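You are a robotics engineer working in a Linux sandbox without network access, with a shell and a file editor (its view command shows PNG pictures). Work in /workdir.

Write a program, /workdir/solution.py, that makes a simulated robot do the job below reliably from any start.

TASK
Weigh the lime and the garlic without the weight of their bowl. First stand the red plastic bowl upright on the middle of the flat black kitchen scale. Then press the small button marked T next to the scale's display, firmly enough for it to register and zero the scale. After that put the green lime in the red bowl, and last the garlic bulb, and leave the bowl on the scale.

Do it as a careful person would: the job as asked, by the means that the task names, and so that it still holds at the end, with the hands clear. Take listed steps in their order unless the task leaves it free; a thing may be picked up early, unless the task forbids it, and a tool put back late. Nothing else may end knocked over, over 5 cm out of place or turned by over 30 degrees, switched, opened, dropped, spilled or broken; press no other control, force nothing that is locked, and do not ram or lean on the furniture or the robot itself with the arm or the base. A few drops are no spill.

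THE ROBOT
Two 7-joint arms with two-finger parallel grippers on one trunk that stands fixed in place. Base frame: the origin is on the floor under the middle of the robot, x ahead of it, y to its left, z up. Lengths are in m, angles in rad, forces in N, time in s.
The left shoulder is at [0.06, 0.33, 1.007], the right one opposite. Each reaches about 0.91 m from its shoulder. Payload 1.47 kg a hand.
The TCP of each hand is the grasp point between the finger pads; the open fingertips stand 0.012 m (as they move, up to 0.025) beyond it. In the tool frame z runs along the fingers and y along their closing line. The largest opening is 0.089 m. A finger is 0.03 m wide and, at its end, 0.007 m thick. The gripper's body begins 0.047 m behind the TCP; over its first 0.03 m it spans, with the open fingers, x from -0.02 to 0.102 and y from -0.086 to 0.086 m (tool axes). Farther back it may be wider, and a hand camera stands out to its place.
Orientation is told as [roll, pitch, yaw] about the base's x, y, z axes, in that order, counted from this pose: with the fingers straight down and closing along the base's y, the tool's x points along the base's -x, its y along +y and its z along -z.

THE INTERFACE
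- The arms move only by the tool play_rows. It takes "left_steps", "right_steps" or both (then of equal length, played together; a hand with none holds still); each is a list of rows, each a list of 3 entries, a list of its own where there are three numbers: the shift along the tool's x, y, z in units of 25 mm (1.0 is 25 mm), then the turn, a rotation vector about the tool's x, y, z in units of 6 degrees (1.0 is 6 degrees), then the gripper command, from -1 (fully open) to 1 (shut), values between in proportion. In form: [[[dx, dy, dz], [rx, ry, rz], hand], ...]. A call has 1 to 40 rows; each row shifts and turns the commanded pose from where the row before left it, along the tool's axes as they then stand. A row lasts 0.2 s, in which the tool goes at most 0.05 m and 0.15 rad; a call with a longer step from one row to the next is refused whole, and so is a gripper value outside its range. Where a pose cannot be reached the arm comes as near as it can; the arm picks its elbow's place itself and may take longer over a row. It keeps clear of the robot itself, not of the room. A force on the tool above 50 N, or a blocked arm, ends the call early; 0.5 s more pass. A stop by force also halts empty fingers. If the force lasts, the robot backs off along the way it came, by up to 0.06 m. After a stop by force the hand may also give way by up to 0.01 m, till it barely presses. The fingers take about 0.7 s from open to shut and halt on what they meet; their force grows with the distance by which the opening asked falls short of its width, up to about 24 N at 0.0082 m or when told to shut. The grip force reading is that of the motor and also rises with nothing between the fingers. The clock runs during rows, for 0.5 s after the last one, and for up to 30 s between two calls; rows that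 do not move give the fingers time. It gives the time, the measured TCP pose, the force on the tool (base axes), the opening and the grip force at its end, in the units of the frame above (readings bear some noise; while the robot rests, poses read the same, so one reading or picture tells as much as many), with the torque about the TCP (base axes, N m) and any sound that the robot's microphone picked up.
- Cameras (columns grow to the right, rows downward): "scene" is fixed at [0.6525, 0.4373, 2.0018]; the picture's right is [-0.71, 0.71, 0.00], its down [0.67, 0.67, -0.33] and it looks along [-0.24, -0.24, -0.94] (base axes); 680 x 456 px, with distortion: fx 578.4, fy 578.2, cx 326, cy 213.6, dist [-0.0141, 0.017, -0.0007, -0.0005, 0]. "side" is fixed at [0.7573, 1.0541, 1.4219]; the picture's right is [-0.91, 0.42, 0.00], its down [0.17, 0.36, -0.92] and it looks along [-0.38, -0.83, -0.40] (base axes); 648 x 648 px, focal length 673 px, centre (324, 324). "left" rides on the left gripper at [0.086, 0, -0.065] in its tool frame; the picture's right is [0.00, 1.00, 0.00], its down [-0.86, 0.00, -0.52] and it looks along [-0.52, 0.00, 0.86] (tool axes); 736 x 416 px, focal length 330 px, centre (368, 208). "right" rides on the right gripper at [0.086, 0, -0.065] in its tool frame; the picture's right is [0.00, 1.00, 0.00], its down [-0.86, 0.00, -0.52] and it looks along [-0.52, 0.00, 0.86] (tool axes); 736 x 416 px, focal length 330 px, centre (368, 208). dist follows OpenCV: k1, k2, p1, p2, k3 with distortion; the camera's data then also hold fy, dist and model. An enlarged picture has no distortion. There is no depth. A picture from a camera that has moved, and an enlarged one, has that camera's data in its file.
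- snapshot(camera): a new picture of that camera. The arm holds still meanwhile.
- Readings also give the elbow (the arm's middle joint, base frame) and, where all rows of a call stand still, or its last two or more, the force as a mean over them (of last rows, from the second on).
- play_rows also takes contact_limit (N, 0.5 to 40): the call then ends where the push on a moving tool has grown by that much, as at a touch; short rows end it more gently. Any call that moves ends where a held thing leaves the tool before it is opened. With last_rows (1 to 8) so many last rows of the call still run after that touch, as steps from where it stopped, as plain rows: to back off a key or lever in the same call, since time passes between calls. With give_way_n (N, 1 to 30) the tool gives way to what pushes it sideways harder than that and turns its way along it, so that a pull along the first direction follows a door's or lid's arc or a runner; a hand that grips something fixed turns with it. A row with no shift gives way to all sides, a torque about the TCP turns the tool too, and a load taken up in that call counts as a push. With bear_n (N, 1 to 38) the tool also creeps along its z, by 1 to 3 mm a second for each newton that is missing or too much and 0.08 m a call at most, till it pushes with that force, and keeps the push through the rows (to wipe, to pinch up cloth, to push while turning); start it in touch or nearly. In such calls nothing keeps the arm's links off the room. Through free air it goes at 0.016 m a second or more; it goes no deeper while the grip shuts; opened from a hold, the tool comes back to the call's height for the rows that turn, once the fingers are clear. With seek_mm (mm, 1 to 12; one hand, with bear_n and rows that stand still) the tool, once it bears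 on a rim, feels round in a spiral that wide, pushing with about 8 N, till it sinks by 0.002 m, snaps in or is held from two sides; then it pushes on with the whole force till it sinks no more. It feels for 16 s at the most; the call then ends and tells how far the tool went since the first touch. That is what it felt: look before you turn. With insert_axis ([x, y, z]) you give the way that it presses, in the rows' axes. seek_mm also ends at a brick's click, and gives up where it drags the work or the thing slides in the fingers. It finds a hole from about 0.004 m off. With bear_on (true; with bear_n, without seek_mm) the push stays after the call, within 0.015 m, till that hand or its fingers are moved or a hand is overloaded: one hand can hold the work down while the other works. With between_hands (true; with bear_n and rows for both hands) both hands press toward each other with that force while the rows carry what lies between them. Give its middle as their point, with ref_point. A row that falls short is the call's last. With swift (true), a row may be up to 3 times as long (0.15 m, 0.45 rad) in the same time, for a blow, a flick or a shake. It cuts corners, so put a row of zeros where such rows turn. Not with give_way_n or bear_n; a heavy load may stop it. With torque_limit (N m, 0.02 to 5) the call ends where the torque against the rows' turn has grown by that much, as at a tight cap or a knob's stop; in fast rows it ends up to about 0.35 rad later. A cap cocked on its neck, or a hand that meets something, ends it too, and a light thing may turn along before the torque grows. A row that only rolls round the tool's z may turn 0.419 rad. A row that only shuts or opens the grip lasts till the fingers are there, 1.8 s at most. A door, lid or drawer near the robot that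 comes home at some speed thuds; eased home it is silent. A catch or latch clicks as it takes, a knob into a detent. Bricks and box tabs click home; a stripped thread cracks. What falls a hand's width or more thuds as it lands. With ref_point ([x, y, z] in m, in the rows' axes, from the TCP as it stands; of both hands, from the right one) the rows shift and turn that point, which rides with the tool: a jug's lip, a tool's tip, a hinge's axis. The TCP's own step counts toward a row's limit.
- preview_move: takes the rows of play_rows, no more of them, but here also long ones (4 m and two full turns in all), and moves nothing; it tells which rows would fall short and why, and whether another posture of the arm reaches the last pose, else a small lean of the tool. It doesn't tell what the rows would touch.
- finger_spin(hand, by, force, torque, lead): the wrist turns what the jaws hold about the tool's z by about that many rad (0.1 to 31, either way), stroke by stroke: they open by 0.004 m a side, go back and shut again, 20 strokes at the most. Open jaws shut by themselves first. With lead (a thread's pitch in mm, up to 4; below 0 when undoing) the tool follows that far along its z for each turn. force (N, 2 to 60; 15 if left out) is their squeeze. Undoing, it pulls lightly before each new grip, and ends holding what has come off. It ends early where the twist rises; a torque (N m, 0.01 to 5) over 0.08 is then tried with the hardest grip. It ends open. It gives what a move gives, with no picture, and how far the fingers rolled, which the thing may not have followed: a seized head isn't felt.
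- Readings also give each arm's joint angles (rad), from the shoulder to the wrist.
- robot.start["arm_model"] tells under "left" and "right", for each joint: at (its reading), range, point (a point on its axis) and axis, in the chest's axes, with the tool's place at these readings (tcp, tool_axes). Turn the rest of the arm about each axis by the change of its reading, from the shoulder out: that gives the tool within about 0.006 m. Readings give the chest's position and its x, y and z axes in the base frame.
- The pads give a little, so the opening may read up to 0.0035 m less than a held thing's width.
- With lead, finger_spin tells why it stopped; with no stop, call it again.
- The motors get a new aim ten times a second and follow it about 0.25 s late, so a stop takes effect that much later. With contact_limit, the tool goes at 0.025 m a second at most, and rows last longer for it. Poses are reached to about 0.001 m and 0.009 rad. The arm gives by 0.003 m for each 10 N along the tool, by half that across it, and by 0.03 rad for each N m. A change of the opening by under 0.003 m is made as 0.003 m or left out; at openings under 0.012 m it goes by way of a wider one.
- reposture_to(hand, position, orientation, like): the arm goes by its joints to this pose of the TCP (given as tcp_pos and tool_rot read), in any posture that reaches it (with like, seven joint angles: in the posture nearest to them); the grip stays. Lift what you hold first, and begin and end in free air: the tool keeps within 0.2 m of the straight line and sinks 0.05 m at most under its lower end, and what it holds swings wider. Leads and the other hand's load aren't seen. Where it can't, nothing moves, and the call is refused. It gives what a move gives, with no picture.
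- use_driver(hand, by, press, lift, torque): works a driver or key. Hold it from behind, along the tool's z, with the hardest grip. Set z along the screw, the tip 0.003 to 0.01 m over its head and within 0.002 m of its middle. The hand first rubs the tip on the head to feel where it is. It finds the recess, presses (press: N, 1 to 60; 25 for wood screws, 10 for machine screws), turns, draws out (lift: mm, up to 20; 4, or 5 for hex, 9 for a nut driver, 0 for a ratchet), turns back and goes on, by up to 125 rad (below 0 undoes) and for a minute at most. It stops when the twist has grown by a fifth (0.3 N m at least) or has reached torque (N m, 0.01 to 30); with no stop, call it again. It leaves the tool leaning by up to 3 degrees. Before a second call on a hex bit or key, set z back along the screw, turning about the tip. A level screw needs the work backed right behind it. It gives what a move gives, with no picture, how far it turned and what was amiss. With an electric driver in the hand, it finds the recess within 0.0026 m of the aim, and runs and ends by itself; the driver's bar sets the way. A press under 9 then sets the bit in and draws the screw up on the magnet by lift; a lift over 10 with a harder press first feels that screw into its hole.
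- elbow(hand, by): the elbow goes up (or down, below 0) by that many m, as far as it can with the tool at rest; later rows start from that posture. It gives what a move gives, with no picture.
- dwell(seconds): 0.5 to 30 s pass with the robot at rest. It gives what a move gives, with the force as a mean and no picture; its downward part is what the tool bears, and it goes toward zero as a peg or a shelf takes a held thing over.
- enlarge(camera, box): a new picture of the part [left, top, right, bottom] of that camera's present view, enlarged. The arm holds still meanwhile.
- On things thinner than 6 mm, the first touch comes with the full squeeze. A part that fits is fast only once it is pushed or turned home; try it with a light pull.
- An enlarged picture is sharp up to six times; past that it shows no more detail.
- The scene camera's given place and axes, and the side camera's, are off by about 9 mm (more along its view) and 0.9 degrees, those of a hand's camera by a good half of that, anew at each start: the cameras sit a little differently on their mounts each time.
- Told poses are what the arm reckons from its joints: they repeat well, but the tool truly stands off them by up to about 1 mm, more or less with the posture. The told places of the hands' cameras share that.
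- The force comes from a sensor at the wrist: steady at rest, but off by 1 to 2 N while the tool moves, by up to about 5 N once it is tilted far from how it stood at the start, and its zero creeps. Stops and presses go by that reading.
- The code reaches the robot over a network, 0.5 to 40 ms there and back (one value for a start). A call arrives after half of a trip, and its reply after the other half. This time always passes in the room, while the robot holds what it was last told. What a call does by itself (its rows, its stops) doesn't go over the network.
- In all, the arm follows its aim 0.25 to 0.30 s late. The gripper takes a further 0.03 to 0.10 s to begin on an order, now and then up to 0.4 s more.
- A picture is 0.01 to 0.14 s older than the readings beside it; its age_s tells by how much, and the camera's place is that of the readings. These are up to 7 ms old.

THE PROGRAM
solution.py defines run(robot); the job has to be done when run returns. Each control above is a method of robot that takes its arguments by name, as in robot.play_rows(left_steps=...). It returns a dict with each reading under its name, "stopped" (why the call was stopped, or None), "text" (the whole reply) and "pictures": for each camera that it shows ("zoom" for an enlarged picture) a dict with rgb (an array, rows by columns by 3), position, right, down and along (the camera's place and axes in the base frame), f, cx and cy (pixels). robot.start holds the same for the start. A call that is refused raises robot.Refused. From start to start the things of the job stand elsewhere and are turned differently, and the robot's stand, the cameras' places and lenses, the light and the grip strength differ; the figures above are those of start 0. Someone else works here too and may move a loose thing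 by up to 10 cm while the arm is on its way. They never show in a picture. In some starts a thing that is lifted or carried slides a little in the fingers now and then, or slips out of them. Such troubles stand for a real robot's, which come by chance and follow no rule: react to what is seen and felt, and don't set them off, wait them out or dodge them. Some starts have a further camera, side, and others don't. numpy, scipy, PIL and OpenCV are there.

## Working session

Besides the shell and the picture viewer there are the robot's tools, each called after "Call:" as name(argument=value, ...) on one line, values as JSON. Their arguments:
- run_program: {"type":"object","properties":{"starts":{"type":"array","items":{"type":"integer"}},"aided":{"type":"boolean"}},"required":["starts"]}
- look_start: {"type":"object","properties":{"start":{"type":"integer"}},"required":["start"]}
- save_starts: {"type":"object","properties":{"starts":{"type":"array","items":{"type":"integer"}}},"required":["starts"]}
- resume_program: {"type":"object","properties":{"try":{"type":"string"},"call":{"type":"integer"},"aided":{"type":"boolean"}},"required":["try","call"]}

Start 0 reads:
t: 0.0
left_tcp_pos: [0.3071, 0.6456, 1.1798]
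left_tool_rot: [0.0, 0.0, 0.002]
left_contact_force: [0.0, 0.0, 0.0]
left_torque: [0.0, 0.0, 0.0]
left_opening: 0.0888
left_grip_force: 0.0
left_joint angles: [-0.494, -0.206, -0.346, 1.63, -0.072, 1.705, 2.302]
left_elbow: [0.041, 0.3402, 1.3041]
right_tcp_pos: [0.3838, -0.0786, 1.1924]
right_tool_rot: [0.0, 0.0, 0.0]
right_contact_force: [0.0, 0.0, 0.0]
right_torque: [0.0, 0.0, 0.0]
right_opening: 0.0888
right_grip_force: 0.0
right_joint angles: [0.571, -0.145, 0.079, 1.543, 0.01, 1.742, -2.491]
right_elbow: [0.066, -0.3213, 1.3038]
chest position: [-0.0, -0.0, 1.007]
chest axes: [[1.0, 0.0, 0.0], [0.0, 1.0, 0.0], [0.0, 0.0, 1.0]]
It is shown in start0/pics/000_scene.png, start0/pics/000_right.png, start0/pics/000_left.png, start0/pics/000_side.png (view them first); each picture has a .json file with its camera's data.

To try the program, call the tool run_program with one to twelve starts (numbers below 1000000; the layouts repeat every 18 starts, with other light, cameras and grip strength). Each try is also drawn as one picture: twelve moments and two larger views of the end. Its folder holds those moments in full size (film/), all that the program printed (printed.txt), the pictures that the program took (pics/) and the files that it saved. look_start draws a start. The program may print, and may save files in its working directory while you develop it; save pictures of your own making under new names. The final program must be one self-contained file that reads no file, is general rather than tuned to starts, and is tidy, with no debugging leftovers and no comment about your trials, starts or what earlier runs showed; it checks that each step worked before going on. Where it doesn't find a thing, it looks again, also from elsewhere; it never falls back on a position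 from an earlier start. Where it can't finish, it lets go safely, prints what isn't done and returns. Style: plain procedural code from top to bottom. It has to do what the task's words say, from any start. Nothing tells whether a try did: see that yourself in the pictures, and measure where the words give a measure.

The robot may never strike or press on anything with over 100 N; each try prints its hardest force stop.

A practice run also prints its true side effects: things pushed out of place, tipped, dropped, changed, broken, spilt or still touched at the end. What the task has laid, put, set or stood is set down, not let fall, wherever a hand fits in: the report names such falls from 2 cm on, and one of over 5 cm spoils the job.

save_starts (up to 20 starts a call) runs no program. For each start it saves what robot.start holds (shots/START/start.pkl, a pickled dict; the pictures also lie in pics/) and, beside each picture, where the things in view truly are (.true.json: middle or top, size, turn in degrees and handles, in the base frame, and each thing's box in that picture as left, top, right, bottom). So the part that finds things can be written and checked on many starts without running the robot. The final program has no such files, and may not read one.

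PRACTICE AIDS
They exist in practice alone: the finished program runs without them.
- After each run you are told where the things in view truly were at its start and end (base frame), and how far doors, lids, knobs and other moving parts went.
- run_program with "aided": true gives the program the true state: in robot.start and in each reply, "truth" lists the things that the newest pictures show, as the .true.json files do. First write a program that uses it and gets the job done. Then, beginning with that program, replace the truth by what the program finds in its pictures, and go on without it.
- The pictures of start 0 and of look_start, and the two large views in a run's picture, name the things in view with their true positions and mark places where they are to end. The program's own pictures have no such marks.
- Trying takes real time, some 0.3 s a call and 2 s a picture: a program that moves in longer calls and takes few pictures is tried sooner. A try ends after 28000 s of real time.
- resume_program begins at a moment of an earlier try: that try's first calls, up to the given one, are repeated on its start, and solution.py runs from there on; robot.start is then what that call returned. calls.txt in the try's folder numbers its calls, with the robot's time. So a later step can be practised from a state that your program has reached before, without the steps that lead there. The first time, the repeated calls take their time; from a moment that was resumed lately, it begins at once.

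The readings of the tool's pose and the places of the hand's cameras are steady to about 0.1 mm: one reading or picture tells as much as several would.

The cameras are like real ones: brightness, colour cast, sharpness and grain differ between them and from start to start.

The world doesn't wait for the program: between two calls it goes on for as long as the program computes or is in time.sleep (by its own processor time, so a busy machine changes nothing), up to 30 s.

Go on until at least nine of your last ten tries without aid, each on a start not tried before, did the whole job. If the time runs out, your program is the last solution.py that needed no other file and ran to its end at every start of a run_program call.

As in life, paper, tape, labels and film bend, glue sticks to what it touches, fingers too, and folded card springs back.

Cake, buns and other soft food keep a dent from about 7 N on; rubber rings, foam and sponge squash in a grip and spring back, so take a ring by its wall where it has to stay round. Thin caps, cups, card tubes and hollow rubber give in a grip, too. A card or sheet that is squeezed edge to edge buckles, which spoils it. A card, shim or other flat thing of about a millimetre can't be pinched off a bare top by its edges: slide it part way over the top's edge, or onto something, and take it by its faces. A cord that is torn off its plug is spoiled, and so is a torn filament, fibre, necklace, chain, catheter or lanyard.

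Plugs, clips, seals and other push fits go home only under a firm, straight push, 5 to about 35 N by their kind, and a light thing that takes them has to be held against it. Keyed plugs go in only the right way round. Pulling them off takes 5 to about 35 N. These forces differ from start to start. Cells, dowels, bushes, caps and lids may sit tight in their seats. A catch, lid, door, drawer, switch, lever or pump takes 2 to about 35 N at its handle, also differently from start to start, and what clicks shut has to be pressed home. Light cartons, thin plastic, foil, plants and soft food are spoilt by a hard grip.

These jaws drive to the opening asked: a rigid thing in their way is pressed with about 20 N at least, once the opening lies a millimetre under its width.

```bash
cd /workdir; ls -laR . | head -50; cat start0/pics/*.json; nproc; python3 -c "import cv2,scipy,numpy;print(cv2.__version__,scipy.__version__,numpy.__version__)"; pip list 2>/dev/null
```

```text
.:
total 16
drwxr-xr-x  4 agent agent 4096 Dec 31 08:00 .
drwxr-xr-x 22 root  root  4096 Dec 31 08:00 ..
drwxr-xr-x  2 agent agent 4096 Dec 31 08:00 pics
drwxr-xr-x  3 agent agent 4096 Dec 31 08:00 start0

./pics:
total 8
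drwxr-xr-x 2 agent agent 4096 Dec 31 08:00 .
drwxr-xr-x 4 agent agent 4096 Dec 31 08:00 ..

./start0:
total 12
drwxr-xr-x 3 agent agent 4096 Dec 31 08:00 .
drwxr-xr-x 4 agent agent 4096 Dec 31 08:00 ..
drwxr-xr-x 2 agent agent 4096 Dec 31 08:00 pics

./start0/pics:
total 2092
drwxr-xr-x 2 agent agent   4096 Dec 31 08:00 .
drwxr-xr-x 3 agent agent   4096 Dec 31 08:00 ..
-rw-r--r-- 1 agent agent    195 Jan  1  1970 000_left.json
-rw-r--r-- 1 agent agent 454883 Jan  1  1970 000_left.png
-rw-r--r-- 1 agent agent    197 Jan  1  1970 000_right.json
-rw-r--r-- 1 agent agent 460954 Jan  1  1970 000_right.png
-rw-r--r-- 1 agent agent    273 Jan  1  1970 000_scene.json
-rw-r--r-- 1 agent agent 529706 Jan  1  1970 000_scene.png
-rw-r--r-- 1 agent agent    198 Jan  1  1970 000_side.json
-rw-r--r-- 1 agent agent 660758 Jan  1  1970 000_side.png
{"position": [0.2213, 0.6454, 1.2445], "right": [-0.0025, 1.0, 0.0001], "down": [0.8573, 0.0022, 0.5149], "along": [0.5149, 0.0014, -0.8573], "f": 330.3, "cx": 368.0, "cy": 208.0, "age_s": 0.071}{"position": [0.2976, -0.079, 1.2583], "right": [-0.0001, 1.0, -0.0006], "down": [0.8567, 0.0004, 0.5159], "along": [0.5159, -0.0004, -0.8567], "f": 330.3, "cx": 368.0, "cy": 208.0, "age_s": 0.086}{"position": [0.6525, 0.4373, 2.0018], "right": [-0.7066, 0.7076, 0.0], "down": [0.667, 0.666, -0.334], "along": [-0.2364, -0.236, -0.9426], "f": 578.4, "cx": 326.0, "cy": 213.6, "fy": 578.2, "dist": [-0.0141, 0.017, -0.0007, -0.0005, 0], "model": "radial", "age_s": 0.093}{"position": [0.7573, 1.0541, 1.4219], "right": [-0.9093, 0.4161, 0.0], "down": [0.1654, 0.3614, -0.9176], "along": [-0.3818, -0.8344, -0.3975], "f": 672.8, "cx": 324.0, "cy": 324.0, "age_s": 0.096}2
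4.12.0 1.16.1 2.3.5
```

View /workdir/start0/pics/000_scene.png

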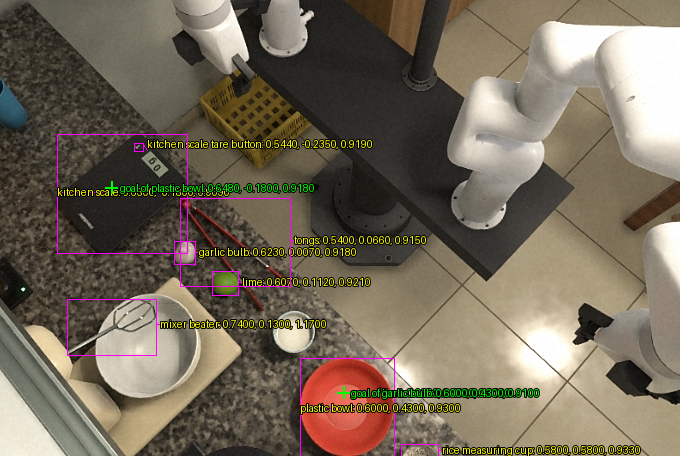

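View /workdir/start0/pics/000_right.png

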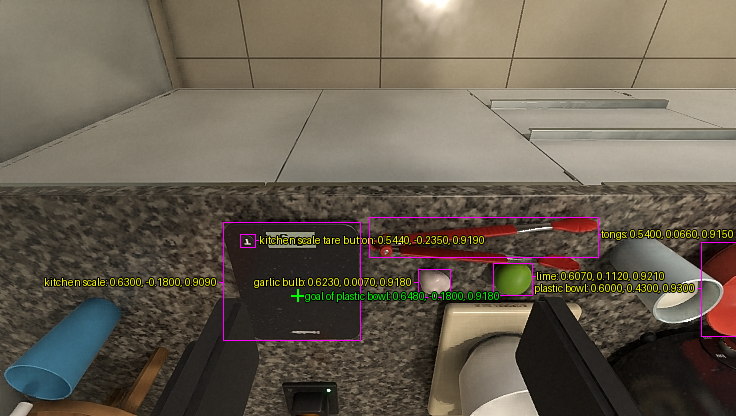

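View /workdir/start0/pics/000_left.png

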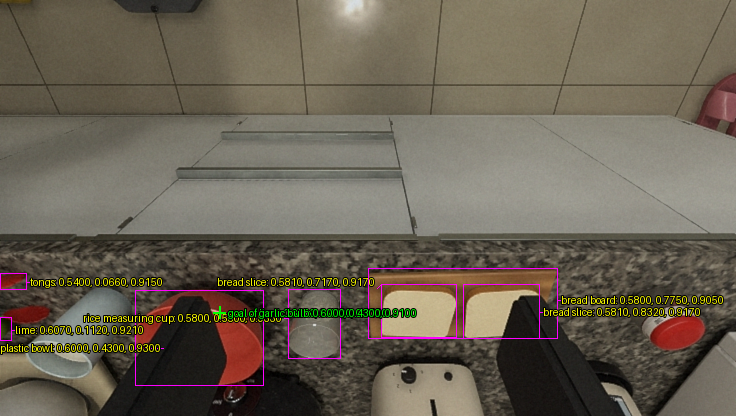

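View /workdir/start0/pics/000_side.png

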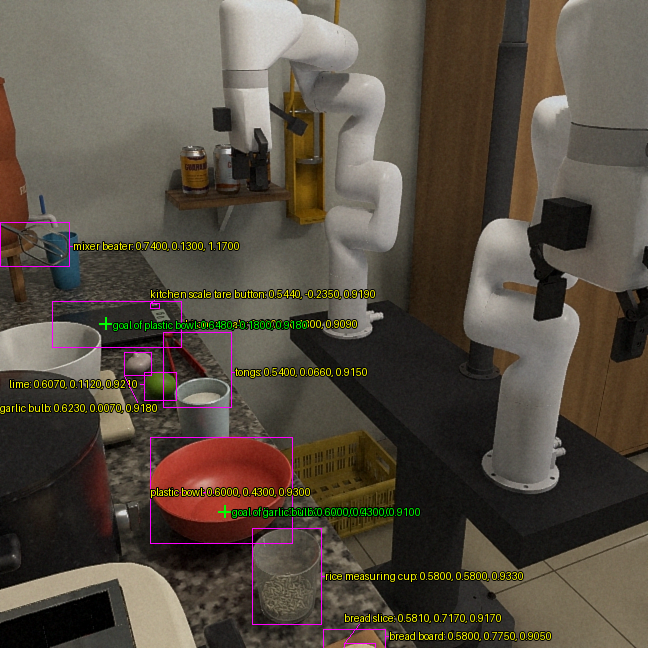

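Call:
save_starts(starts=[0,1,2,3,4,5,6,7,8,9,10,11,12,13,14,15,16,17])

```text
shots/0: start.pkl, pics/000_scene.true.json, pics/000_right.true.json, pics/000_left.true.json, pics/000_side.true.json
shots/1: start.pkl, pics/000_scene.true.json, pics/000_right.true.json, pics/000_left.true.json, pics/000_side.true.json
shots/2: start.pkl, pics/000_scene.true.json, pics/000_right.true.json, pics/000_left.true.json, pics/000_side.true.json
shots/3: start.pkl, pics/000_scene.true.json, pics/000_right.true.json, pics/000_left.true.json, pics/000_side.true.json
shots/4: start.pkl, pics/000_scene.true.json, pics/000_right.true.json, pics/000_left.true.json, pics/000_side.true.json
shots/5: start.pkl, pics/000_scene.true.json, pics/000_right.true.json, pics/000_left.true.json, pics/000_side.true.json
shots/6: start.pkl, pics/000_scene.true.json, pics/000_right.true.json, pics/000_left.true.json, pics/000_side.true.json
shots/7: start.pkl, pics/000_scene.true.json, pics/000_right.true.json, pics/000_left.true.json, pics/000_side.true.json
shots/8: start.pkl, pics/000_scene.true.json, pics/000_right.true.json, pics/000_left.true.json, pics/000_side.true.json
shots/9: start.pkl, pics/000_scene.true.json, pics/000_right.true.json, pics/000_left.true.json, pics/000_side.true.json
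shots/10: start.pkl, pics/000_scene.true.json, pics/000_right.true.json, pics/000_left.true.json, pics/000_side.true.json
shots/11: start.pkl, pics/000_scene.true.json, pics/000_right.true.json, pics/000_left.true.json, pics/000_side.true.json
shots/12: start.pkl, pics/000_scene.true.json, pics/000_right.true.json, pics/000_left.true.json, pics/000_side.true.json
shots/13: start.pkl, pics/000_scene.true.json, pics/000_right.true.json, pics/000_left.true.json, pics/000_side.true.json
shots/14: start.pkl, pics/000_scene.true.json, pics/000_right.true.json, pics/000_left.true.json, pics/000_side.true.json
shots/15: start.pkl, pics/000_scene.true.json, pics/000_right.true.json, pics/000_left.true.json, pics/000_side.true.json
shots/16: start.pkl, pics/000_scene.true.json, pics/000_right.true.json, pics/000_left.true.json, pics/000_side.true.json
shots/17: start.pkl, pics/000_scene.true.json, pics/000_right.true.json, pics/000_left.true.json, pics/000_side.true.json
```

```bash
cd /workdir; ls shots/0 shots/0/pics; cat shots/0/pics/000_scene.true.json; echo; python3 -c "
import pickle
d=pickle.load(open('shots/0/start.pkl','rb'))
for k,v in d.items():
    if k=='pictures':
        for c,p in v.items(): print(c,{a:(b if a!='rgb' else b.shape) for a,b in p.items()})
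    else: print(k,repr(v))
"
```

```text
shots/0:
pics
start.pkl

shots/0/pics:
000_left.json
000_left.png
000_left.true.json
000_right.json
000_right.png
000_right.true.json
000_scene.json
000_scene.png
000_scene.true.json
000_side.json
000_side.png
000_side.true.json
{"time_s": 0.0, "things": [{"name": "plastic bowl", "centre": [0.6, 0.43, 0.93], "size": [0.16, 0.156, 0.061], "yaw": 90.0, "tilt": 0, "foot_top_z": [0.9, 0.961], "box": [300, 358, 394, 457]}, {"name": "kitchen scale pan", "top": [0.648, -0.18, 0.918], "size": [0.146, 0.14], "yaw": -90.0}, {"name": "kitchen scale tare button", "centre": [0.544, -0.235, 0.919], "handles": [[0.544, -0.235, 0.921]], "moves": "slides", "axis": [0.0, 0.0, -1.0], "now": -0.0, "shut_open": [0.0, 0.002], "box": [134, 143, 143, 151]}, {"name": "lime", "centre": [0.607, 0.112, 0.921], "size": [0.05, 0.048, 0.044], "yaw": -25.0, "tilt": 20, "foot_top_z": [0.888, 0.953], "box": [212, 271, 238, 295]}, {"name": "garlic bulb", "centre": [0.623, 0.007, 0.918], "size": [0.046, 0.046, 0.04], "yaw": -40.0, "tilt": 15, "foot_top_z": [0.89, 0.945], "box": [174, 241, 195, 264]}, {"name": "tongs", "centre": [0.54, 0.066, 0.915], "size": [0.269, 0.045, 0.03], "yaw": 90.0, "tilt": 0, "foot_top_z": [0.9, 0.93], "handles": [[0.555, 0.034, 0.915]], "box": [180, 198, 290, 286]}, {"name": "rice measuring cup", "centre": [0.58, 0.58, 0.933], "size": [0.066, 0.066, 0.065], "yaw": 90.0, "tilt": 0, "foot_top_z": [0.9, 0.965], "box": [401, 444, 438, 457]}, {"name": "bread slice", "centre": [0.581, 0.717, 0.917], "corners": [[0.54, 0.676, 0.919], [0.618, 0.668, 0.92], [0.623, 0.762, 0.92], [0.545, 0.761, 0.917]], "top_z": 0.923}, {"name": "kitchen scale", "centre": [0.63, -0.18, 0.909], "size": [0.17, 0.22, 0.018], "yaw": -90.0, "tilt": 0, "foot_top_z": [0.9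, 0.918], "box": [57, 134, 187, 253]}, {"name": "bread board", "centre": [0.58, 0.775, 0.905], "size": [0.25, 0.125, 0.01], "yaw": 92.0, "tilt": 0, "foot_top_z": [0.9, 0.91]}, {"name": "mixer beater", "centre": [0.74, 0.13, 1.17], "moves": "turns", "axis": [0.82, 0.0, 0.57], "pivot": [0.795, 0.13, 1.209], "now": -0.0, "shut_open": [0.0, 360.0], "box": [67, 299, 156, 355]}, {"name": "bread slice", "centre": [0.581, 0.832, 0.917], "corners": [[0.539, 0.87, 0.917], [0.548, 0.784, 0.917], [0.625, 0.789, 0.92], [0.616, 0.882, 0.92]], "top_z": 0.923}]}
stopped None
text 't: 0.0\nleft_tcp_pos: [0.3071, 0.6456, 1.1798]\nleft_tool_rot: [0.0, 0.0, 0.002]\nleft_contact_force: [0.0, 0.0, 0.0]\nleft_torque: [0.0, 0.0, 0.0]\nleft_opening: 0.0888\nleft_grip_force: 0.0\nleft_joint angles: [-0.494, -0.206, -0.346, 1.63, -0.072, 1.705, 2.302]\nleft_elbow: [0.041, 0.3402, 1.3041]\nright_tcp_pos: [0.3838, -0.0786, 1.1924]\nright_tool_rot: [0.0, 0.0, 0.0]\nright_contact_force: [0.0, 0.0, 0.0]\nright_torque: [0.0, 0.0, 0.0]\nright_opening: 0.0888\nright_grip_force: 0.0\nright_joint angles: [0.571, -0.145, 0.079, 1.543, 0.01, 1.742, -2.491]\nright_elbow: [0.066, -0.3213, 1.3038]\nchest position: [-0.0, -0.0, 1.007]\nchest axes: [[1.0, 0.0, 0.0], [0.0, 1.0, 0.0], [0.0, 0.0, 1.0]]'
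t 0.0
left_tcp_pos [0.3071, 0.6456, 1.1798]
left_tool_rot [0.0, 0.0, 0.002]
left_contact_force [0.0, 0.0, 0.0]
left_torque [0.0, 0.0, 0.0]
left_opening 0.0888
left_grip_force 0.0
left_joint angles [-0.494, -0.206, -0.346, 1.63, -0.072, 1.705, 2.302]
left_elbow [0.041, 0.3402, 1.3041]
right_tcp_pos [0.3838, -0.0786, 1.1924]
right_tool_rot [0.0, 0.0, 0.0]
right_contact_force [0.0, 0.0, 0.0]
right_torque [0.0, 0.0, 0.0]
right_opening 0.0888
right_grip_force 0.0
right_joint angles [0.571, -0.145, 0.079, 1.543, 0.01, 1.742, -2.491]
right_elbow [0.066, -0.3213, 1.3038]
chest position [-0.0, -0.0, 1.007]
chest axes [[1.0, 0.0, 0.0], [0.0, 1.0, 0.0], [0.0, 0.0, 1.0]]
scene {'position': array([0.6525, 0.4373, 2.0018]), 'right': array([-0.7066,  0.7076,  0.    ]), 'down': array([ 0.667,  0.666, -0.334]), 'along': array([-0.2364, -0.236 , -0.9426]), 'f': 578.4, 'cx': 326.0, 'cy': 213.6, 'fy': 578.2, 'dist': array([-0.0141,  0.017 , -0.0007, -0.0005,  0.    ]), 'model': 'radial', 'age_s': 0.093, 'rgb': (456, 680, 3)}
right {'position': array([ 0.2976, -0.079 ,  1.2583]), 'right': array([-1.e-04,  1.e+00, -6.e-04]), 'down': array([8.567e-01, 4.000e-04, 5.159e-01]), 'along': array([ 5.159e-01, -4.000e-04, -8.567e-01]), 'f': 330.3, 'cx': 368.0, 'cy': 208.0, 'age_s': 0.086, 'rgb': (416, 736, 3)}
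left {'position': array([0.2213, 0.6454, 1.2445]), 'right': array([-2.5e-03,  1.0e+00,  1.0e-04]), 'down': array([0.8573, 0.0022, 0.5149]), 'along': array([ 0.5149,  0.0014, -0.8573]), 'f': 330.3, 'cx': 368.0, 'cy': 208.0, 'age_s': 0.071, 'rgb': (416, 736, 3)}
side {'position': array([0.7573, 1.0541, 1.4219]), 'right': array([-0.9093,  0.4161,  0.    ]), 'down': array([ 0.1654,  0.3614, -0.9176]), 'along': array([-0.3818, -0.8344, -0.3975]), 'f': 672.8, 'cx': 324.0, 'cy': 324.0, 'age_s': 0.096, 'rgb': (648, 648, 3)}
arm_model {'left': {'at': [-0.4934, -0.20682, -0.34505, 1.63066, -0.07103, 1.70571, 2.30244], 'range': [[-3.05433, 3.05433], [-2.02458, 2.05949], [-3.05433, 3.05433], [-0.05236, 3.15905], [-3.05433, 3.05433], [-1.65806, 3.10669], [-3.05433, 3.05433]], 'point': [[0.06, 0.33, 0.0], [0.06, 0.33, 0.0], [0.007, 0.3015, 0.2868], [0.0412, 0.3401, 0.2969], [0.2565, 0.5889, 0.4195], [0.2565, 0.5889, 0.4195], [0.3071, 0.6456, 0.3225]], 'axis': [[0.0, 0.0, -1.0], [-0.4736, 0.8808, 0.0], [0.1808, 0.0972, -0.9787], [-0.7372, 0.6721, -0.0694], [-0.6606, -0.7386, -0.1343], [-0.7454, 0.6666, 0.0009], [0.0008, -0.0004, 1.0]], 'slides': [False, False, False, False, False, False, False], 'tcp': [0.307, 0.6457, 0.1727], 'tool_axes': [[-1.0, -0.002, 0.0008], [-0.002, 1.0, 0.0004], [-0.0008, 0.0004, -1.0]]}, 'right': {'at': [0.57125, -0.14486, 0.07784, 1.54374, 0.01117, 1.74236, -2.49093], 'range': [[-3.05433, 3.05433], [-2.02458, 2.05949], [-3.05433, 3.05433], [-0.05236, 3.15905], [-3.05433, 3.05433], [-1.65806, 3.10669], [-3.05433, 3.05433]], 'point': [[0.06, -0.33, 0.0], [0.06, -0.33, 0.0], [0.0244, -0.3529, 0.2899], [0.0658, -0.3214, 0.2975], [0.3233, -0.1244, 0.4323], [0.3233, -0.1244, 0.4323], [0.3838, -0.0785, 0.3353]], 'axis': [[0.0, 0.0, 1.0], [-0.5407, 0.8412, 0.0], [-0.1215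, -0.0781, 0.9895], [-0.6038, 0.7971, -0.0112], [0.7842, 0.5965, 0.1707], [-0.6053, 0.796, -0.0003], [0.0002, -0.0002, -1.0]], 'slides': [False, False, False, False, False, False, False], 'tcp': [0.3838, -0.0785, 0.1855], 'tool_axes': [[-1.0, 0.0005, -0.0002], [0.0005, 1.0, -0.0002], [0.0002, -0.0002, -1.0]]}}
```

```bash
cd /workdir; cat > summ.py <<'E'
import pickle,json,glob,sys
for s in sorted(int(p.split('/')[1]) for p in glob.glob('shots/*')):
    d=pickle.load(open(f'shots/{s}/start.pkl','rb'))
    th={}
    for f in glob.glob(f'shots/{s}/pics/*.true.json'):
        for t in json.load(open(f))['things']: th[t['name']]=t
    print('==',s,d['left_tcp_pos'],d['right_tcp_pos'],d['left_tool_rot'],d['right_tool_rot'],d['chest position'],list(d['pictures']),d['pictures']['scene']['position'],d['pictures']['scene']['rgb'].shape,d['pictures']['left']['rgb'].shape,d['pictures']['left']['f'])
    for n in ['plastic bowl','kitchen scale','kitchen scale pan','kitchen scale tare button','lime','garlic bulb','tongs','mixer beater']:
        t=th.get(n)
        if t: print('   ',n,t.get('centre',t.get('top')),t.get('size'),t.get('yaw'),t.get('tilt'))
    print('    others',[n for n in th if n not in ['plastic bowl','kitchen scale','kitchen scale pan','kitchen scale tare button','lime','garlic bulb','tongs','mixer beater']])
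E
python3 summ.py
cat > mont.py <<'E'
import sys,cv2,numpy as np
def mont(files,out,cols=3,scale=1.0):
    ims=[cv2.imread(f) for f in files]
    ims=[cv2.resize(i,None,fx=scale,fy=scale,interpolation=cv2.INTER_AREA if scale<1 else cv2.INTER_CUBIC) for i in ims]
    h=max(i.shape[0] for i in ims);w=max(i.shape[1] for i in ims)
    rows=(len(ims)+cols-1)//cols
    M=np.zeros((rows*h,cols*w,3),np.uint8)
    for k,i in enumerate(ims):
        i=i.copy();cv2.putText(i,files[k][-36:],(4,14),0,0.45,(0,255,255),1)
        M[k//cols*h:k//cols*h+i.shape[0],k%cols*w:k%cols*w+i.shape[1]]=i
    cv2.imwrite(out,M)
if __name__=='__main__':
    mont(sys.argv[4:],sys.argv[1],int(sys.argv[2]),float(sys.argv[3]))
E
python3 mont.py m1.png 3 1 $(for i in 0 1 2 3 4 5 6 7 8; do echo shots/$i/pics/000_scene.png; done)
python3 mont.py m2.png 3 1 $(for i in 9 10 11 12 13 14 15 16 17; do echo shots/$i/pics/000_scene.png; done)
```

```text
== 0 [0.3071, 0.6456, 1.1798] [0.3838, -0.0786, 1.1924] [0.0, 0.0, 0.002] [0.0, 0.0, 0.0] [-0.0, -0.0, 1.007] ['scene', 'right', 'left', 'side'] [0.6525 0.4373 2.0018] (456, 680, 3) (416, 736, 3) 330.3
    plastic bowl [0.6, 0.43, 0.93] [0.16, 0.156, 0.061] 90.0 0
    kitchen scale [0.63, -0.18, 0.909] [0.17, 0.22, 0.018] -90.0 0
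    kitchen scale pan [0.648, -0.18, 0.918] [0.146, 0.14] -90.0 None
    kitchen scale tare button [0.544, -0.235, 0.919] None None None
    lime [0.607, 0.112, 0.921] [0.05, 0.048, 0.044] -25.0 20
    garlic bulb [0.623, 0.007, 0.918] [0.046, 0.046, 0.04] -40.0 15
    tongs [0.54, 0.066, 0.915] [0.269, 0.045, 0.03] 90.0 0
    mixer beater [0.74, 0.13, 1.17] None None None
    others ['rice measuring cup', 'bread slice', 'bread board']
== 1 [0.3342, 0.204, 1.2269] [0.3059, -0.0944, 1.26] [0.0, 0.0, 0.0] [0.0, 0.001, 0.002] [0.0001, -0.0001, 1.0071] ['scene', 'right', 'left', 'side'] [0.4388 0.0755 1.9984] (456, 680, 3) (416, 736, 3) 330.3
    plastic bowl [0.65, 0.38, 0.93] [0.16, 0.156, 0.061] 90.0 0
    kitchen scale pan [0.698, -0.23, 0.918] [0.146, 0.14] -90.0 None
    kitchen scale tare button [0.594, -0.285, 0.919] None None None
    lime [0.662, 0.043, 0.921] [0.05, 0.048, 0.044] -101.0 19
    garlic bulb [0.712, -0.062, 0.918] [0.046, 0.046, 0.04] 45.0 15
    tongs [0.59, 0.016, 0.915] [0.269, 0.045, 0.03] 90.0 0
    others ['cream jug']
== 2 [0.3547, 0.166, 1.2601] [0.3767, -0.1059, 1.2078] [0.0, -0.002, 0.0] [0.0, 0.0, 0.002] [0.0, 0.0002, 1.007] ['scene', 'right', 'left', 'side'] [ 0.483  -0.0107  1.9856] (456, 680, 3) (416, 736, 3) 330.3
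    plastic bowl [0.672, 0.37, 0.93] [0.16, 0.156, 0.061] 94.0 0
    kitchen scale [0.68, -0.23, 0.909] [0.17, 0.22, 0.018] -90.0 0
    kitchen scale pan [0.698, -0.23, 0.918] [0.146, 0.14] -90.0 None
    kitchen scale tare button [0.594, -0.285, 0.919] None None None
    lime [0.678, 0.102, 0.921] [0.05, 0.048, 0.044] 85.0 51
    garlic bulb [0.658, -0.032, 0.918] [0.046, 0.046, 0.04] -117.0 15
    tongs [0.59, 0.016, 0.915] [0.269, 0.045, 0.03] 90.0 0
    others ['cream jug']
== 3 [0.3737, 0.1174, 1.2108] [0.3496, -0.177, 1.2269] [-0.002, 0.0, 0.0] [0.0, 0.0, 0.0] [0.0001, -0.0002, 1.0069] ['scene', 'right', 'left', 'side'] [ 0.3853 -0.148   1.9668] (456, 680, 3) (416, 736, 3) 330.3
    plastic bowl [0.6, 0.33, 0.93] [0.16, 0.156, 0.061] 90.0 0
    kitchen scale [0.63, -0.28, 0.909] [0.17, 0.22, 0.018] -90.0 0
    kitchen scale pan [0.648, -0.28, 0.918] [0.146, 0.14] -90.0 None
    kitchen scale tare button [0.544, -0.335, 0.919] None None None
    lime [0.643, -0.124, 0.921] [0.05, 0.048, 0.044] -48.0 19
    garlic bulb [0.611, -0.031, 0.918] [0.046, 0.046, 0.04] -84.0 15
    tongs [0.54, -0.034, 0.915] [0.269, 0.045, 0.03] 90.0 0
    mixer beater [0.74, 0.03, 1.17] None None None
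    others ['cream jug']
== 4 [0.3769, 0.1046, 1.1883] [0.2965, -0.1215, 1.264] [0.002, 0.0, 0.0] [0.0, 0.0, 0.0] [-0.0, -0.0001, 1.0071] ['scene', 'right', 'left', 'side'] [0.4965 0.2798 1.9573] (456, 680, 3) (416, 736, 3) 330.3
    plastic bowl [0.55, 0.33, 0.93] [0.16, 0.156, 0.061] 90.0 0
    kitchen scale pan [0.598, -0.28, 0.918] [0.146, 0.14] -90.0 None
    kitchen scale tare button [0.494, -0.335, 0.919] None None None
    lime [0.576, -0.06, 0.921] [0.05, 0.048, 0.044] 116.0 19
    garlic bulb [0.648, -0.151, 0.918] [0.046, 0.046, 0.04] -32.0 15
    tongs [0.49, -0.034, 0.915] [0.269, 0.045, 0.03] 90.0 0
    mixer beater [0.69, 0.03, 1.17] None None None
    others ['cream jug', 'mixing bowl', 'rice cooker heat dial']
== 5 [0.3424, 0.1901, 1.217] [0.3825, -0.0849, 1.1825] [0.0, 0.0, 0.002] [0.0, 0.0, 0.0] [-0.0002, -0.0, 1.0071] ['scene', 'right', 'left', 'side'] [0.5549 0.2036 1.9934] (456, 680, 3) (416, 736, 3) 330.3
    plastic bowl [0.572, 0.437, 0.93] [0.16, 0.156, 0.061] 100.0 0
    kitchen scale [0.63, -0.18, 0.909] [0.17, 0.22, 0.018] -90.0 0
    kitchen scale pan [0.648, -0.18, 0.918] [0.146, 0.14] -90.0 None
    kitchen scale tare button [0.544, -0.235, 0.919] None None None
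    lime [0.628, 0.153, 0.921] [0.05, 0.048, 0.044] 85.0 51
    garlic bulb [0.674, -0.061, 0.918] [0.046, 0.046, 0.04] -88.0 15
    tongs [0.54, 0.066, 0.915] [0.269, 0.045, 0.03] 90.0 0
    mixer beater [0.74, 0.13, 1.17] None None None
    others ['cream jug']
== 6 [0.3285, 0.2133, 1.245] [0.3032, -0.1059, 1.2776] [0.0, 0.0, 0.001] [-0.002, 0.0, -0.002] [0.0001, -0.0001, 1.007] ['scene', 'right', 'left', 'side'] [0.6303 0.203  1.998 ] (456, 680, 3) (416, 736, 3) 330.3
    plastic bowl [0.566, 0.384, 0.93] [0.16, 0.156, 0.061] 168.0 0
    kitchen scale pan [0.648, -0.23, 0.918] [0.146, 0.14] -90.0 None
    kitchen scale tare button [0.544, -0.285, 0.919] None None None
    lime [0.677, 0.222, 0.921] [0.05, 0.048, 0.044] 100.0 19
    garlic bulb [0.683, -0.06, 0.918] [0.046, 0.046, 0.04] -7.0 15
    tongs [0.54, 0.016, 0.915] [0.269, 0.045, 0.03] 90.0 0
    mixer beater [0.74, 0.08, 1.17] None None None
    others ['cream jug']
== 7 [0.3428, 0.1895, 1.1881] [0.3103, -0.0782, 1.2671] [0.0, 0.0, 0.002] [0.0, 0.002, 0.002] [-0.0002, 0.0, 1.0071] ['scene', 'right', 'left', 'side'] [0.531  0.0087 1.9844] (456, 680, 3) (416, 736, 3) 330.3
    plastic bowl [0.55, 0.43, 0.93] [0.16, 0.156, 0.061] 90.0 0
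    kitchen scale pan [0.598, -0.18, 0.918] [0.146, 0.14] -90.0 None
    kitchen scale tare button [0.494, -0.235, 0.919] None None None
    lime [0.578, 0.153, 0.921] [0.05, 0.048, 0.044] 85.0 51
    garlic bulb [0.638, -0.018, 0.918] [0.046, 0.046, 0.04] -1.0 15
    tongs [0.49, 0.066, 0.915] [0.269, 0.045, 0.03] 90.0 0
    mixer beater [0.69, 0.13, 1.17] None None None
    others ['cream jug', 'mixing bowl']
== 8 [0.3682, 0.1327, 1.2009] [0.296, -0.1216, 1.2771] [0.0, 0.0, 0.0] [0.0, 0.0, 0.002] [-0.0, -0.0001, 1.0068] ['scene', 'right', 'left', 'side'] [0.6561 0.1585 2.0055] (456, 680, 3) (416, 736, 3) 330.3
    plastic bowl [0.65, 0.38, 0.93] [0.16, 0.156, 0.061] 90.0 0
    kitchen scale pan [0.698, -0.23, 0.918] [0.146, 0.14] -90.0 None
    kitchen scale tare button [0.594, -0.285, 0.919] None None None
    lime [0.67, 0.021, 0.921] [0.05, 0.048, 0.044] -88.0 19
    garlic bulb [0.668, -0.086, 0.918] [0.046, 0.046, 0.04] 37.0 15
    tongs [0.59, 0.016, 0.915] [0.269, 0.045, 0.03] 90.0 0
    mixer beater [0.79, 0.08, 1.17] None None None
    others ['cream jug']
== 9 [0.3324, 0.2071, 1.2793] [0.3708, -0.1257, 1.1789] [0.003, 0.002, 0.0] [0.0, 0.0, 0.0] [0.0001, -0.0002, 1.0069] ['scene', 'right', 'left', 'side'] [0.5746 0.048  2.0103] (456, 680, 3) (416, 736, 3) 330.3
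    plastic bowl [0.565, 0.395, 0.93] [0.16, 0.156, 0.061] 180.0 0
    kitchen scale [0.63, -0.23, 0.909] [0.17, 0.22, 0.018] -90.0 0
    kitchen scale pan [0.648, -0.23, 0.918] [0.146, 0.14] -90.0 None
    kitchen scale tare button [0.544, -0.285, 0.919] None None None
    lime [0.609, 0.065, 0.921] [0.05, 0.048, 0.044] 16.0 19
    garlic bulb [0.606, -0.078, 0.918] [0.046, 0.046, 0.04] 161.0 15
    tongs [0.54, 0.016, 0.915] [0.269, 0.045, 0.03] 90.0 0
    mixer beater [0.74, 0.08, 1.17] None None None
    others ['cream jug']
== 10 [0.3708, 0.1251, 1.1805] [0.3464, -0.1828, 1.214] [0.0, 0.0, -0.002] [-0.002, 0.0, -0.002] [-0.0, 0.0, 1.0068] ['scene', 'right', 'left', 'side'] [ 0.5123 -0.2333  1.9553] (456, 680, 3) (416, 736, 3) 330.3
    plastic bowl [0.609, 0.331, 0.93] [0.16, 0.156, 0.061] 8.0 0
    kitchen scale pan [0.698, -0.28, 0.918] [0.146, 0.14] -90.0 None
    kitchen scale tare button [0.594, -0.335, 0.919] None None None
    lime [0.678, 0.052, 0.921] [0.05, 0.048, 0.044] 85.0 51
    garlic bulb [0.731, -0.151, 0.918] [0.046, 0.046, 0.04] -176.0 15
    tongs [0.59, -0.034, 0.915] [0.269, 0.045, 0.03] 90.0 0
    mixer beater [0.79, 0.03, 1.17] None None None
    others ['cream jug']
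== 11 [0.355, 0.1665, 1.1853] [0.3697, -0.1285, 1.2212] [-0.002, 0.002, 0.003] [-0.002, 0.002, 0.0] [0.0, -0.0, 1.0069] ['scene', 'right', 'left', 'side'] [0.3745 0.3252 1.9546] (456, 680, 3) (416, 736, 3) 330.3
    plastic bowl [0.559, 0.378, 0.93] [0.16, 0.156, 0.061] 79.0 0
    kitchen scale [0.63, -0.23, 0.909] [0.17, 0.22, 0.018] -90.0 0
    kitchen scale pan [0.648, -0.23, 0.918] [0.146, 0.14] -90.0 None
    kitchen scale tare button [0.544, -0.285, 0.919] None None None
    lime [0.628, 0.102, 0.921] [0.05, 0.048, 0.044] 85.0 51
    garlic bulb [0.608, -0.019, 0.918] [0.046, 0.046, 0.04] 155.0 15
    tongs [0.54, 0.016, 0.915] [0.269, 0.045, 0.03] 90.0 0
    mixer beater [0.74, 0.08, 1.17] None None None
    others ['cream jug']
== 12 [0.3367, 0.2001, 1.2361] [0.308, -0.0866, 1.2773] [0.0, 0.0, -0.002] [0.0, 0.0, 0.0] [-0.0001, 0.0002, 1.007] ['scene', 'right', 'left', 'side'] [0.4512 0.0949 2.0102] (456, 680, 3) (416, 736, 3) 330.3
    plastic bowl [0.65, 0.38, 0.93] [0.16, 0.156, 0.061] 90.0 0
    kitchen scale pan [0.698, -0.23, 0.918] [0.146, 0.14] -90.0 None
    kitchen scale tare button [0.594, -0.285, 0.919] None None None
    lime [0.703, -0.07, 0.921] [0.05, 0.048, 0.044] 93.0 19
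    garlic bulb [0.669, 0.011, 0.918] [0.046, 0.046, 0.04] 70.0 15
    tongs [0.59, 0.016, 0.915] [0.269, 0.045, 0.03] 90.0 0
    others ['cream jug']
== 13 [0.3388, 0.1968, 1.2596] [0.3722, -0.122, 1.2047] [0.002, 0.002, 0.002] [-0.002, 0.002, 0.0] [0.0001, 0.0002, 1.007] ['scene', 'right', 'left', 'side'] [ 0.614  -0.1577  1.9565] (456, 680, 3) (416, 736, 3) 330.3
    plastic bowl [0.6, 0.38, 0.93] [0.16, 0.156, 0.061] 90.0 0
    kitchen scale [0.63, -0.23, 0.909] [0.17, 0.22, 0.018] -90.0 0
    kitchen scale pan [0.648, -0.23, 0.918] [0.146, 0.14] -90.0 None
    kitchen scale tare button [0.544, -0.285, 0.919] None None None
    lime [0.615, 0.125, 0.921] [0.05, 0.048, 0.044] 3.0 20
    garlic bulb [0.62, -0.032, 0.918] [0.046, 0.046, 0.04] 24.0 15
    tongs [0.54, 0.016, 0.915] [0.269, 0.045, 0.03] 90.0 0
    mixer beater [0.74, 0.08, 1.17] None None None
    others ['cream jug']
== 14 [0.3473, 0.1813, 1.2218] [0.3863, -0.0661, 1.1521] [0.0, 0.0, 0.0] [0.0, 0.0, -0.002] [0.0001, 0.0, 1.0071] ['scene', 'right', 'left', 'side'] [0.5561 0.1062 1.9861] (456, 680, 3) (416, 736, 3) 330.3
    plastic bowl [0.55, 0.43, 0.93] [0.16, 0.156, 0.061] 90.0 0
    kitchen scale [0.58, -0.18, 0.909] [0.17, 0.22, 0.018] -90.0 0
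    kitchen scale pan [0.598, -0.18, 0.918] [0.146, 0.14] -90.0 None
    kitchen scale tare button [0.494, -0.235, 0.919] None None None
    lime [0.553, 0.057, 0.921] [0.05, 0.048, 0.044] 19.0 21
    garlic bulb [0.61, -0.048, 0.918] [0.046, 0.046, 0.04] 73.0 15
    tongs [0.49, 0.066, 0.915] [0.269, 0.045, 0.03] 90.0 0
    mixer beater [0.69, 0.13, 1.17] None None None
    others ['cream jug', 'mixing bowl']
== 15 [0.3594, 0.1555, 1.2462] [0.369, -0.1317, 1.1802] [0.0, 0.0, 0.0] [0.0, 0.002, 0.0] [0.0001, -0.0, 1.0072] ['scene', 'right', 'left', 'side'] [ 0.6477 -0.2446  1.9177] (456, 680, 3) (416, 736, 3) 330.3
    plastic bowl [0.589, 0.373, 0.93] [0.16, 0.156, 0.061] -179.0 0
    kitchen scale [0.63, -0.23, 0.909] [0.17, 0.22, 0.018] -90.0 0
    kitchen scale pan [0.648, -0.23, 0.918] [0.146, 0.14] -90.0 None
    kitchen scale tare button [0.544, -0.285, 0.919] None None None
    lime [0.628, 0.103, 0.921] [0.05, 0.048, 0.044] 85.0 51
    garlic bulb [0.694, -0.098, 0.918] [0.046, 0.046, 0.04] -157.0 15
    tongs [0.54, 0.016, 0.915] [0.269, 0.045, 0.03] 90.0 0
    mixer beater [0.74, 0.08, 1.17] None None None
    others ['cream jug']
== 16 [0.3333, 0.2057, 1.2292] [0.3828, -0.0798, 1.1925] [-0.002, 0.0, 0.002] [0.0, 0.0, 0.002] [0.0, -0.0001, 1.007] ['scene', 'right', 'left', 'side'] [ 0.6592 -0.1981  1.9175] (456, 680, 3) (416, 736, 3) 330.3
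    plastic bowl [0.621, 0.429, 0.93] [0.16, 0.156, 0.061] -8.0 0
    kitchen scale [0.63, -0.18, 0.909] [0.17, 0.22, 0.018] -90.0 0
    kitchen scale pan [0.648, -0.18, 0.918] [0.146, 0.14] -90.0 None
    kitchen scale tare button [0.544, -0.235, 0.919] None None None
    lime [0.604, 0.086, 0.922] [0.05, 0.048, 0.044] -72.0 10
    garlic bulb [0.692, -0.038, 0.918] [0.046, 0.046, 0.04] 36.0 15
    tongs [0.54, 0.066, 0.915] [0.269, 0.045, 0.03] 90.0 0
    mixer beater [0.74, 0.13, 1.17] None None None
    others ['cream jug']
== 17 [0.3505, 0.1749, 1.2203] [0.3721, -0.1216, 1.2187] [0.0, 0.0, 0.0] [0.0, -0.003, 0.0] [-0.0001, -0.0, 1.007] ['scene', 'right', 'left', 'side'] [0.331  0.2165 1.9807] (456, 680, 3) (416, 736, 3) 330.3
    plastic bowl [0.521, 0.426, 0.93] [0.16, 0.156, 0.061] -101.0 0
    kitchen scale [0.58, -0.18, 0.909] [0.17, 0.22, 0.018] -90.0 0
    kitchen scale pan [0.598, -0.18, 0.918] [0.146, 0.14] -90.0 None
    kitchen scale tare button [0.494, -0.235, 0.919] None None None
    lime [0.559, 0.095, 0.921] [0.05, 0.048, 0.044] -44.0 19
    garlic bulb [0.594, -0.026, 0.918] [0.046, 0.046, 0.04] 163.0 15
    tongs [0.49, 0.066, 0.915] [0.269, 0.045, 0.03] 90.0 0
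    mixer beater [0.69, 0.13, 1.17] None None None
    others ['cream jug', 'mixing bowl']
```

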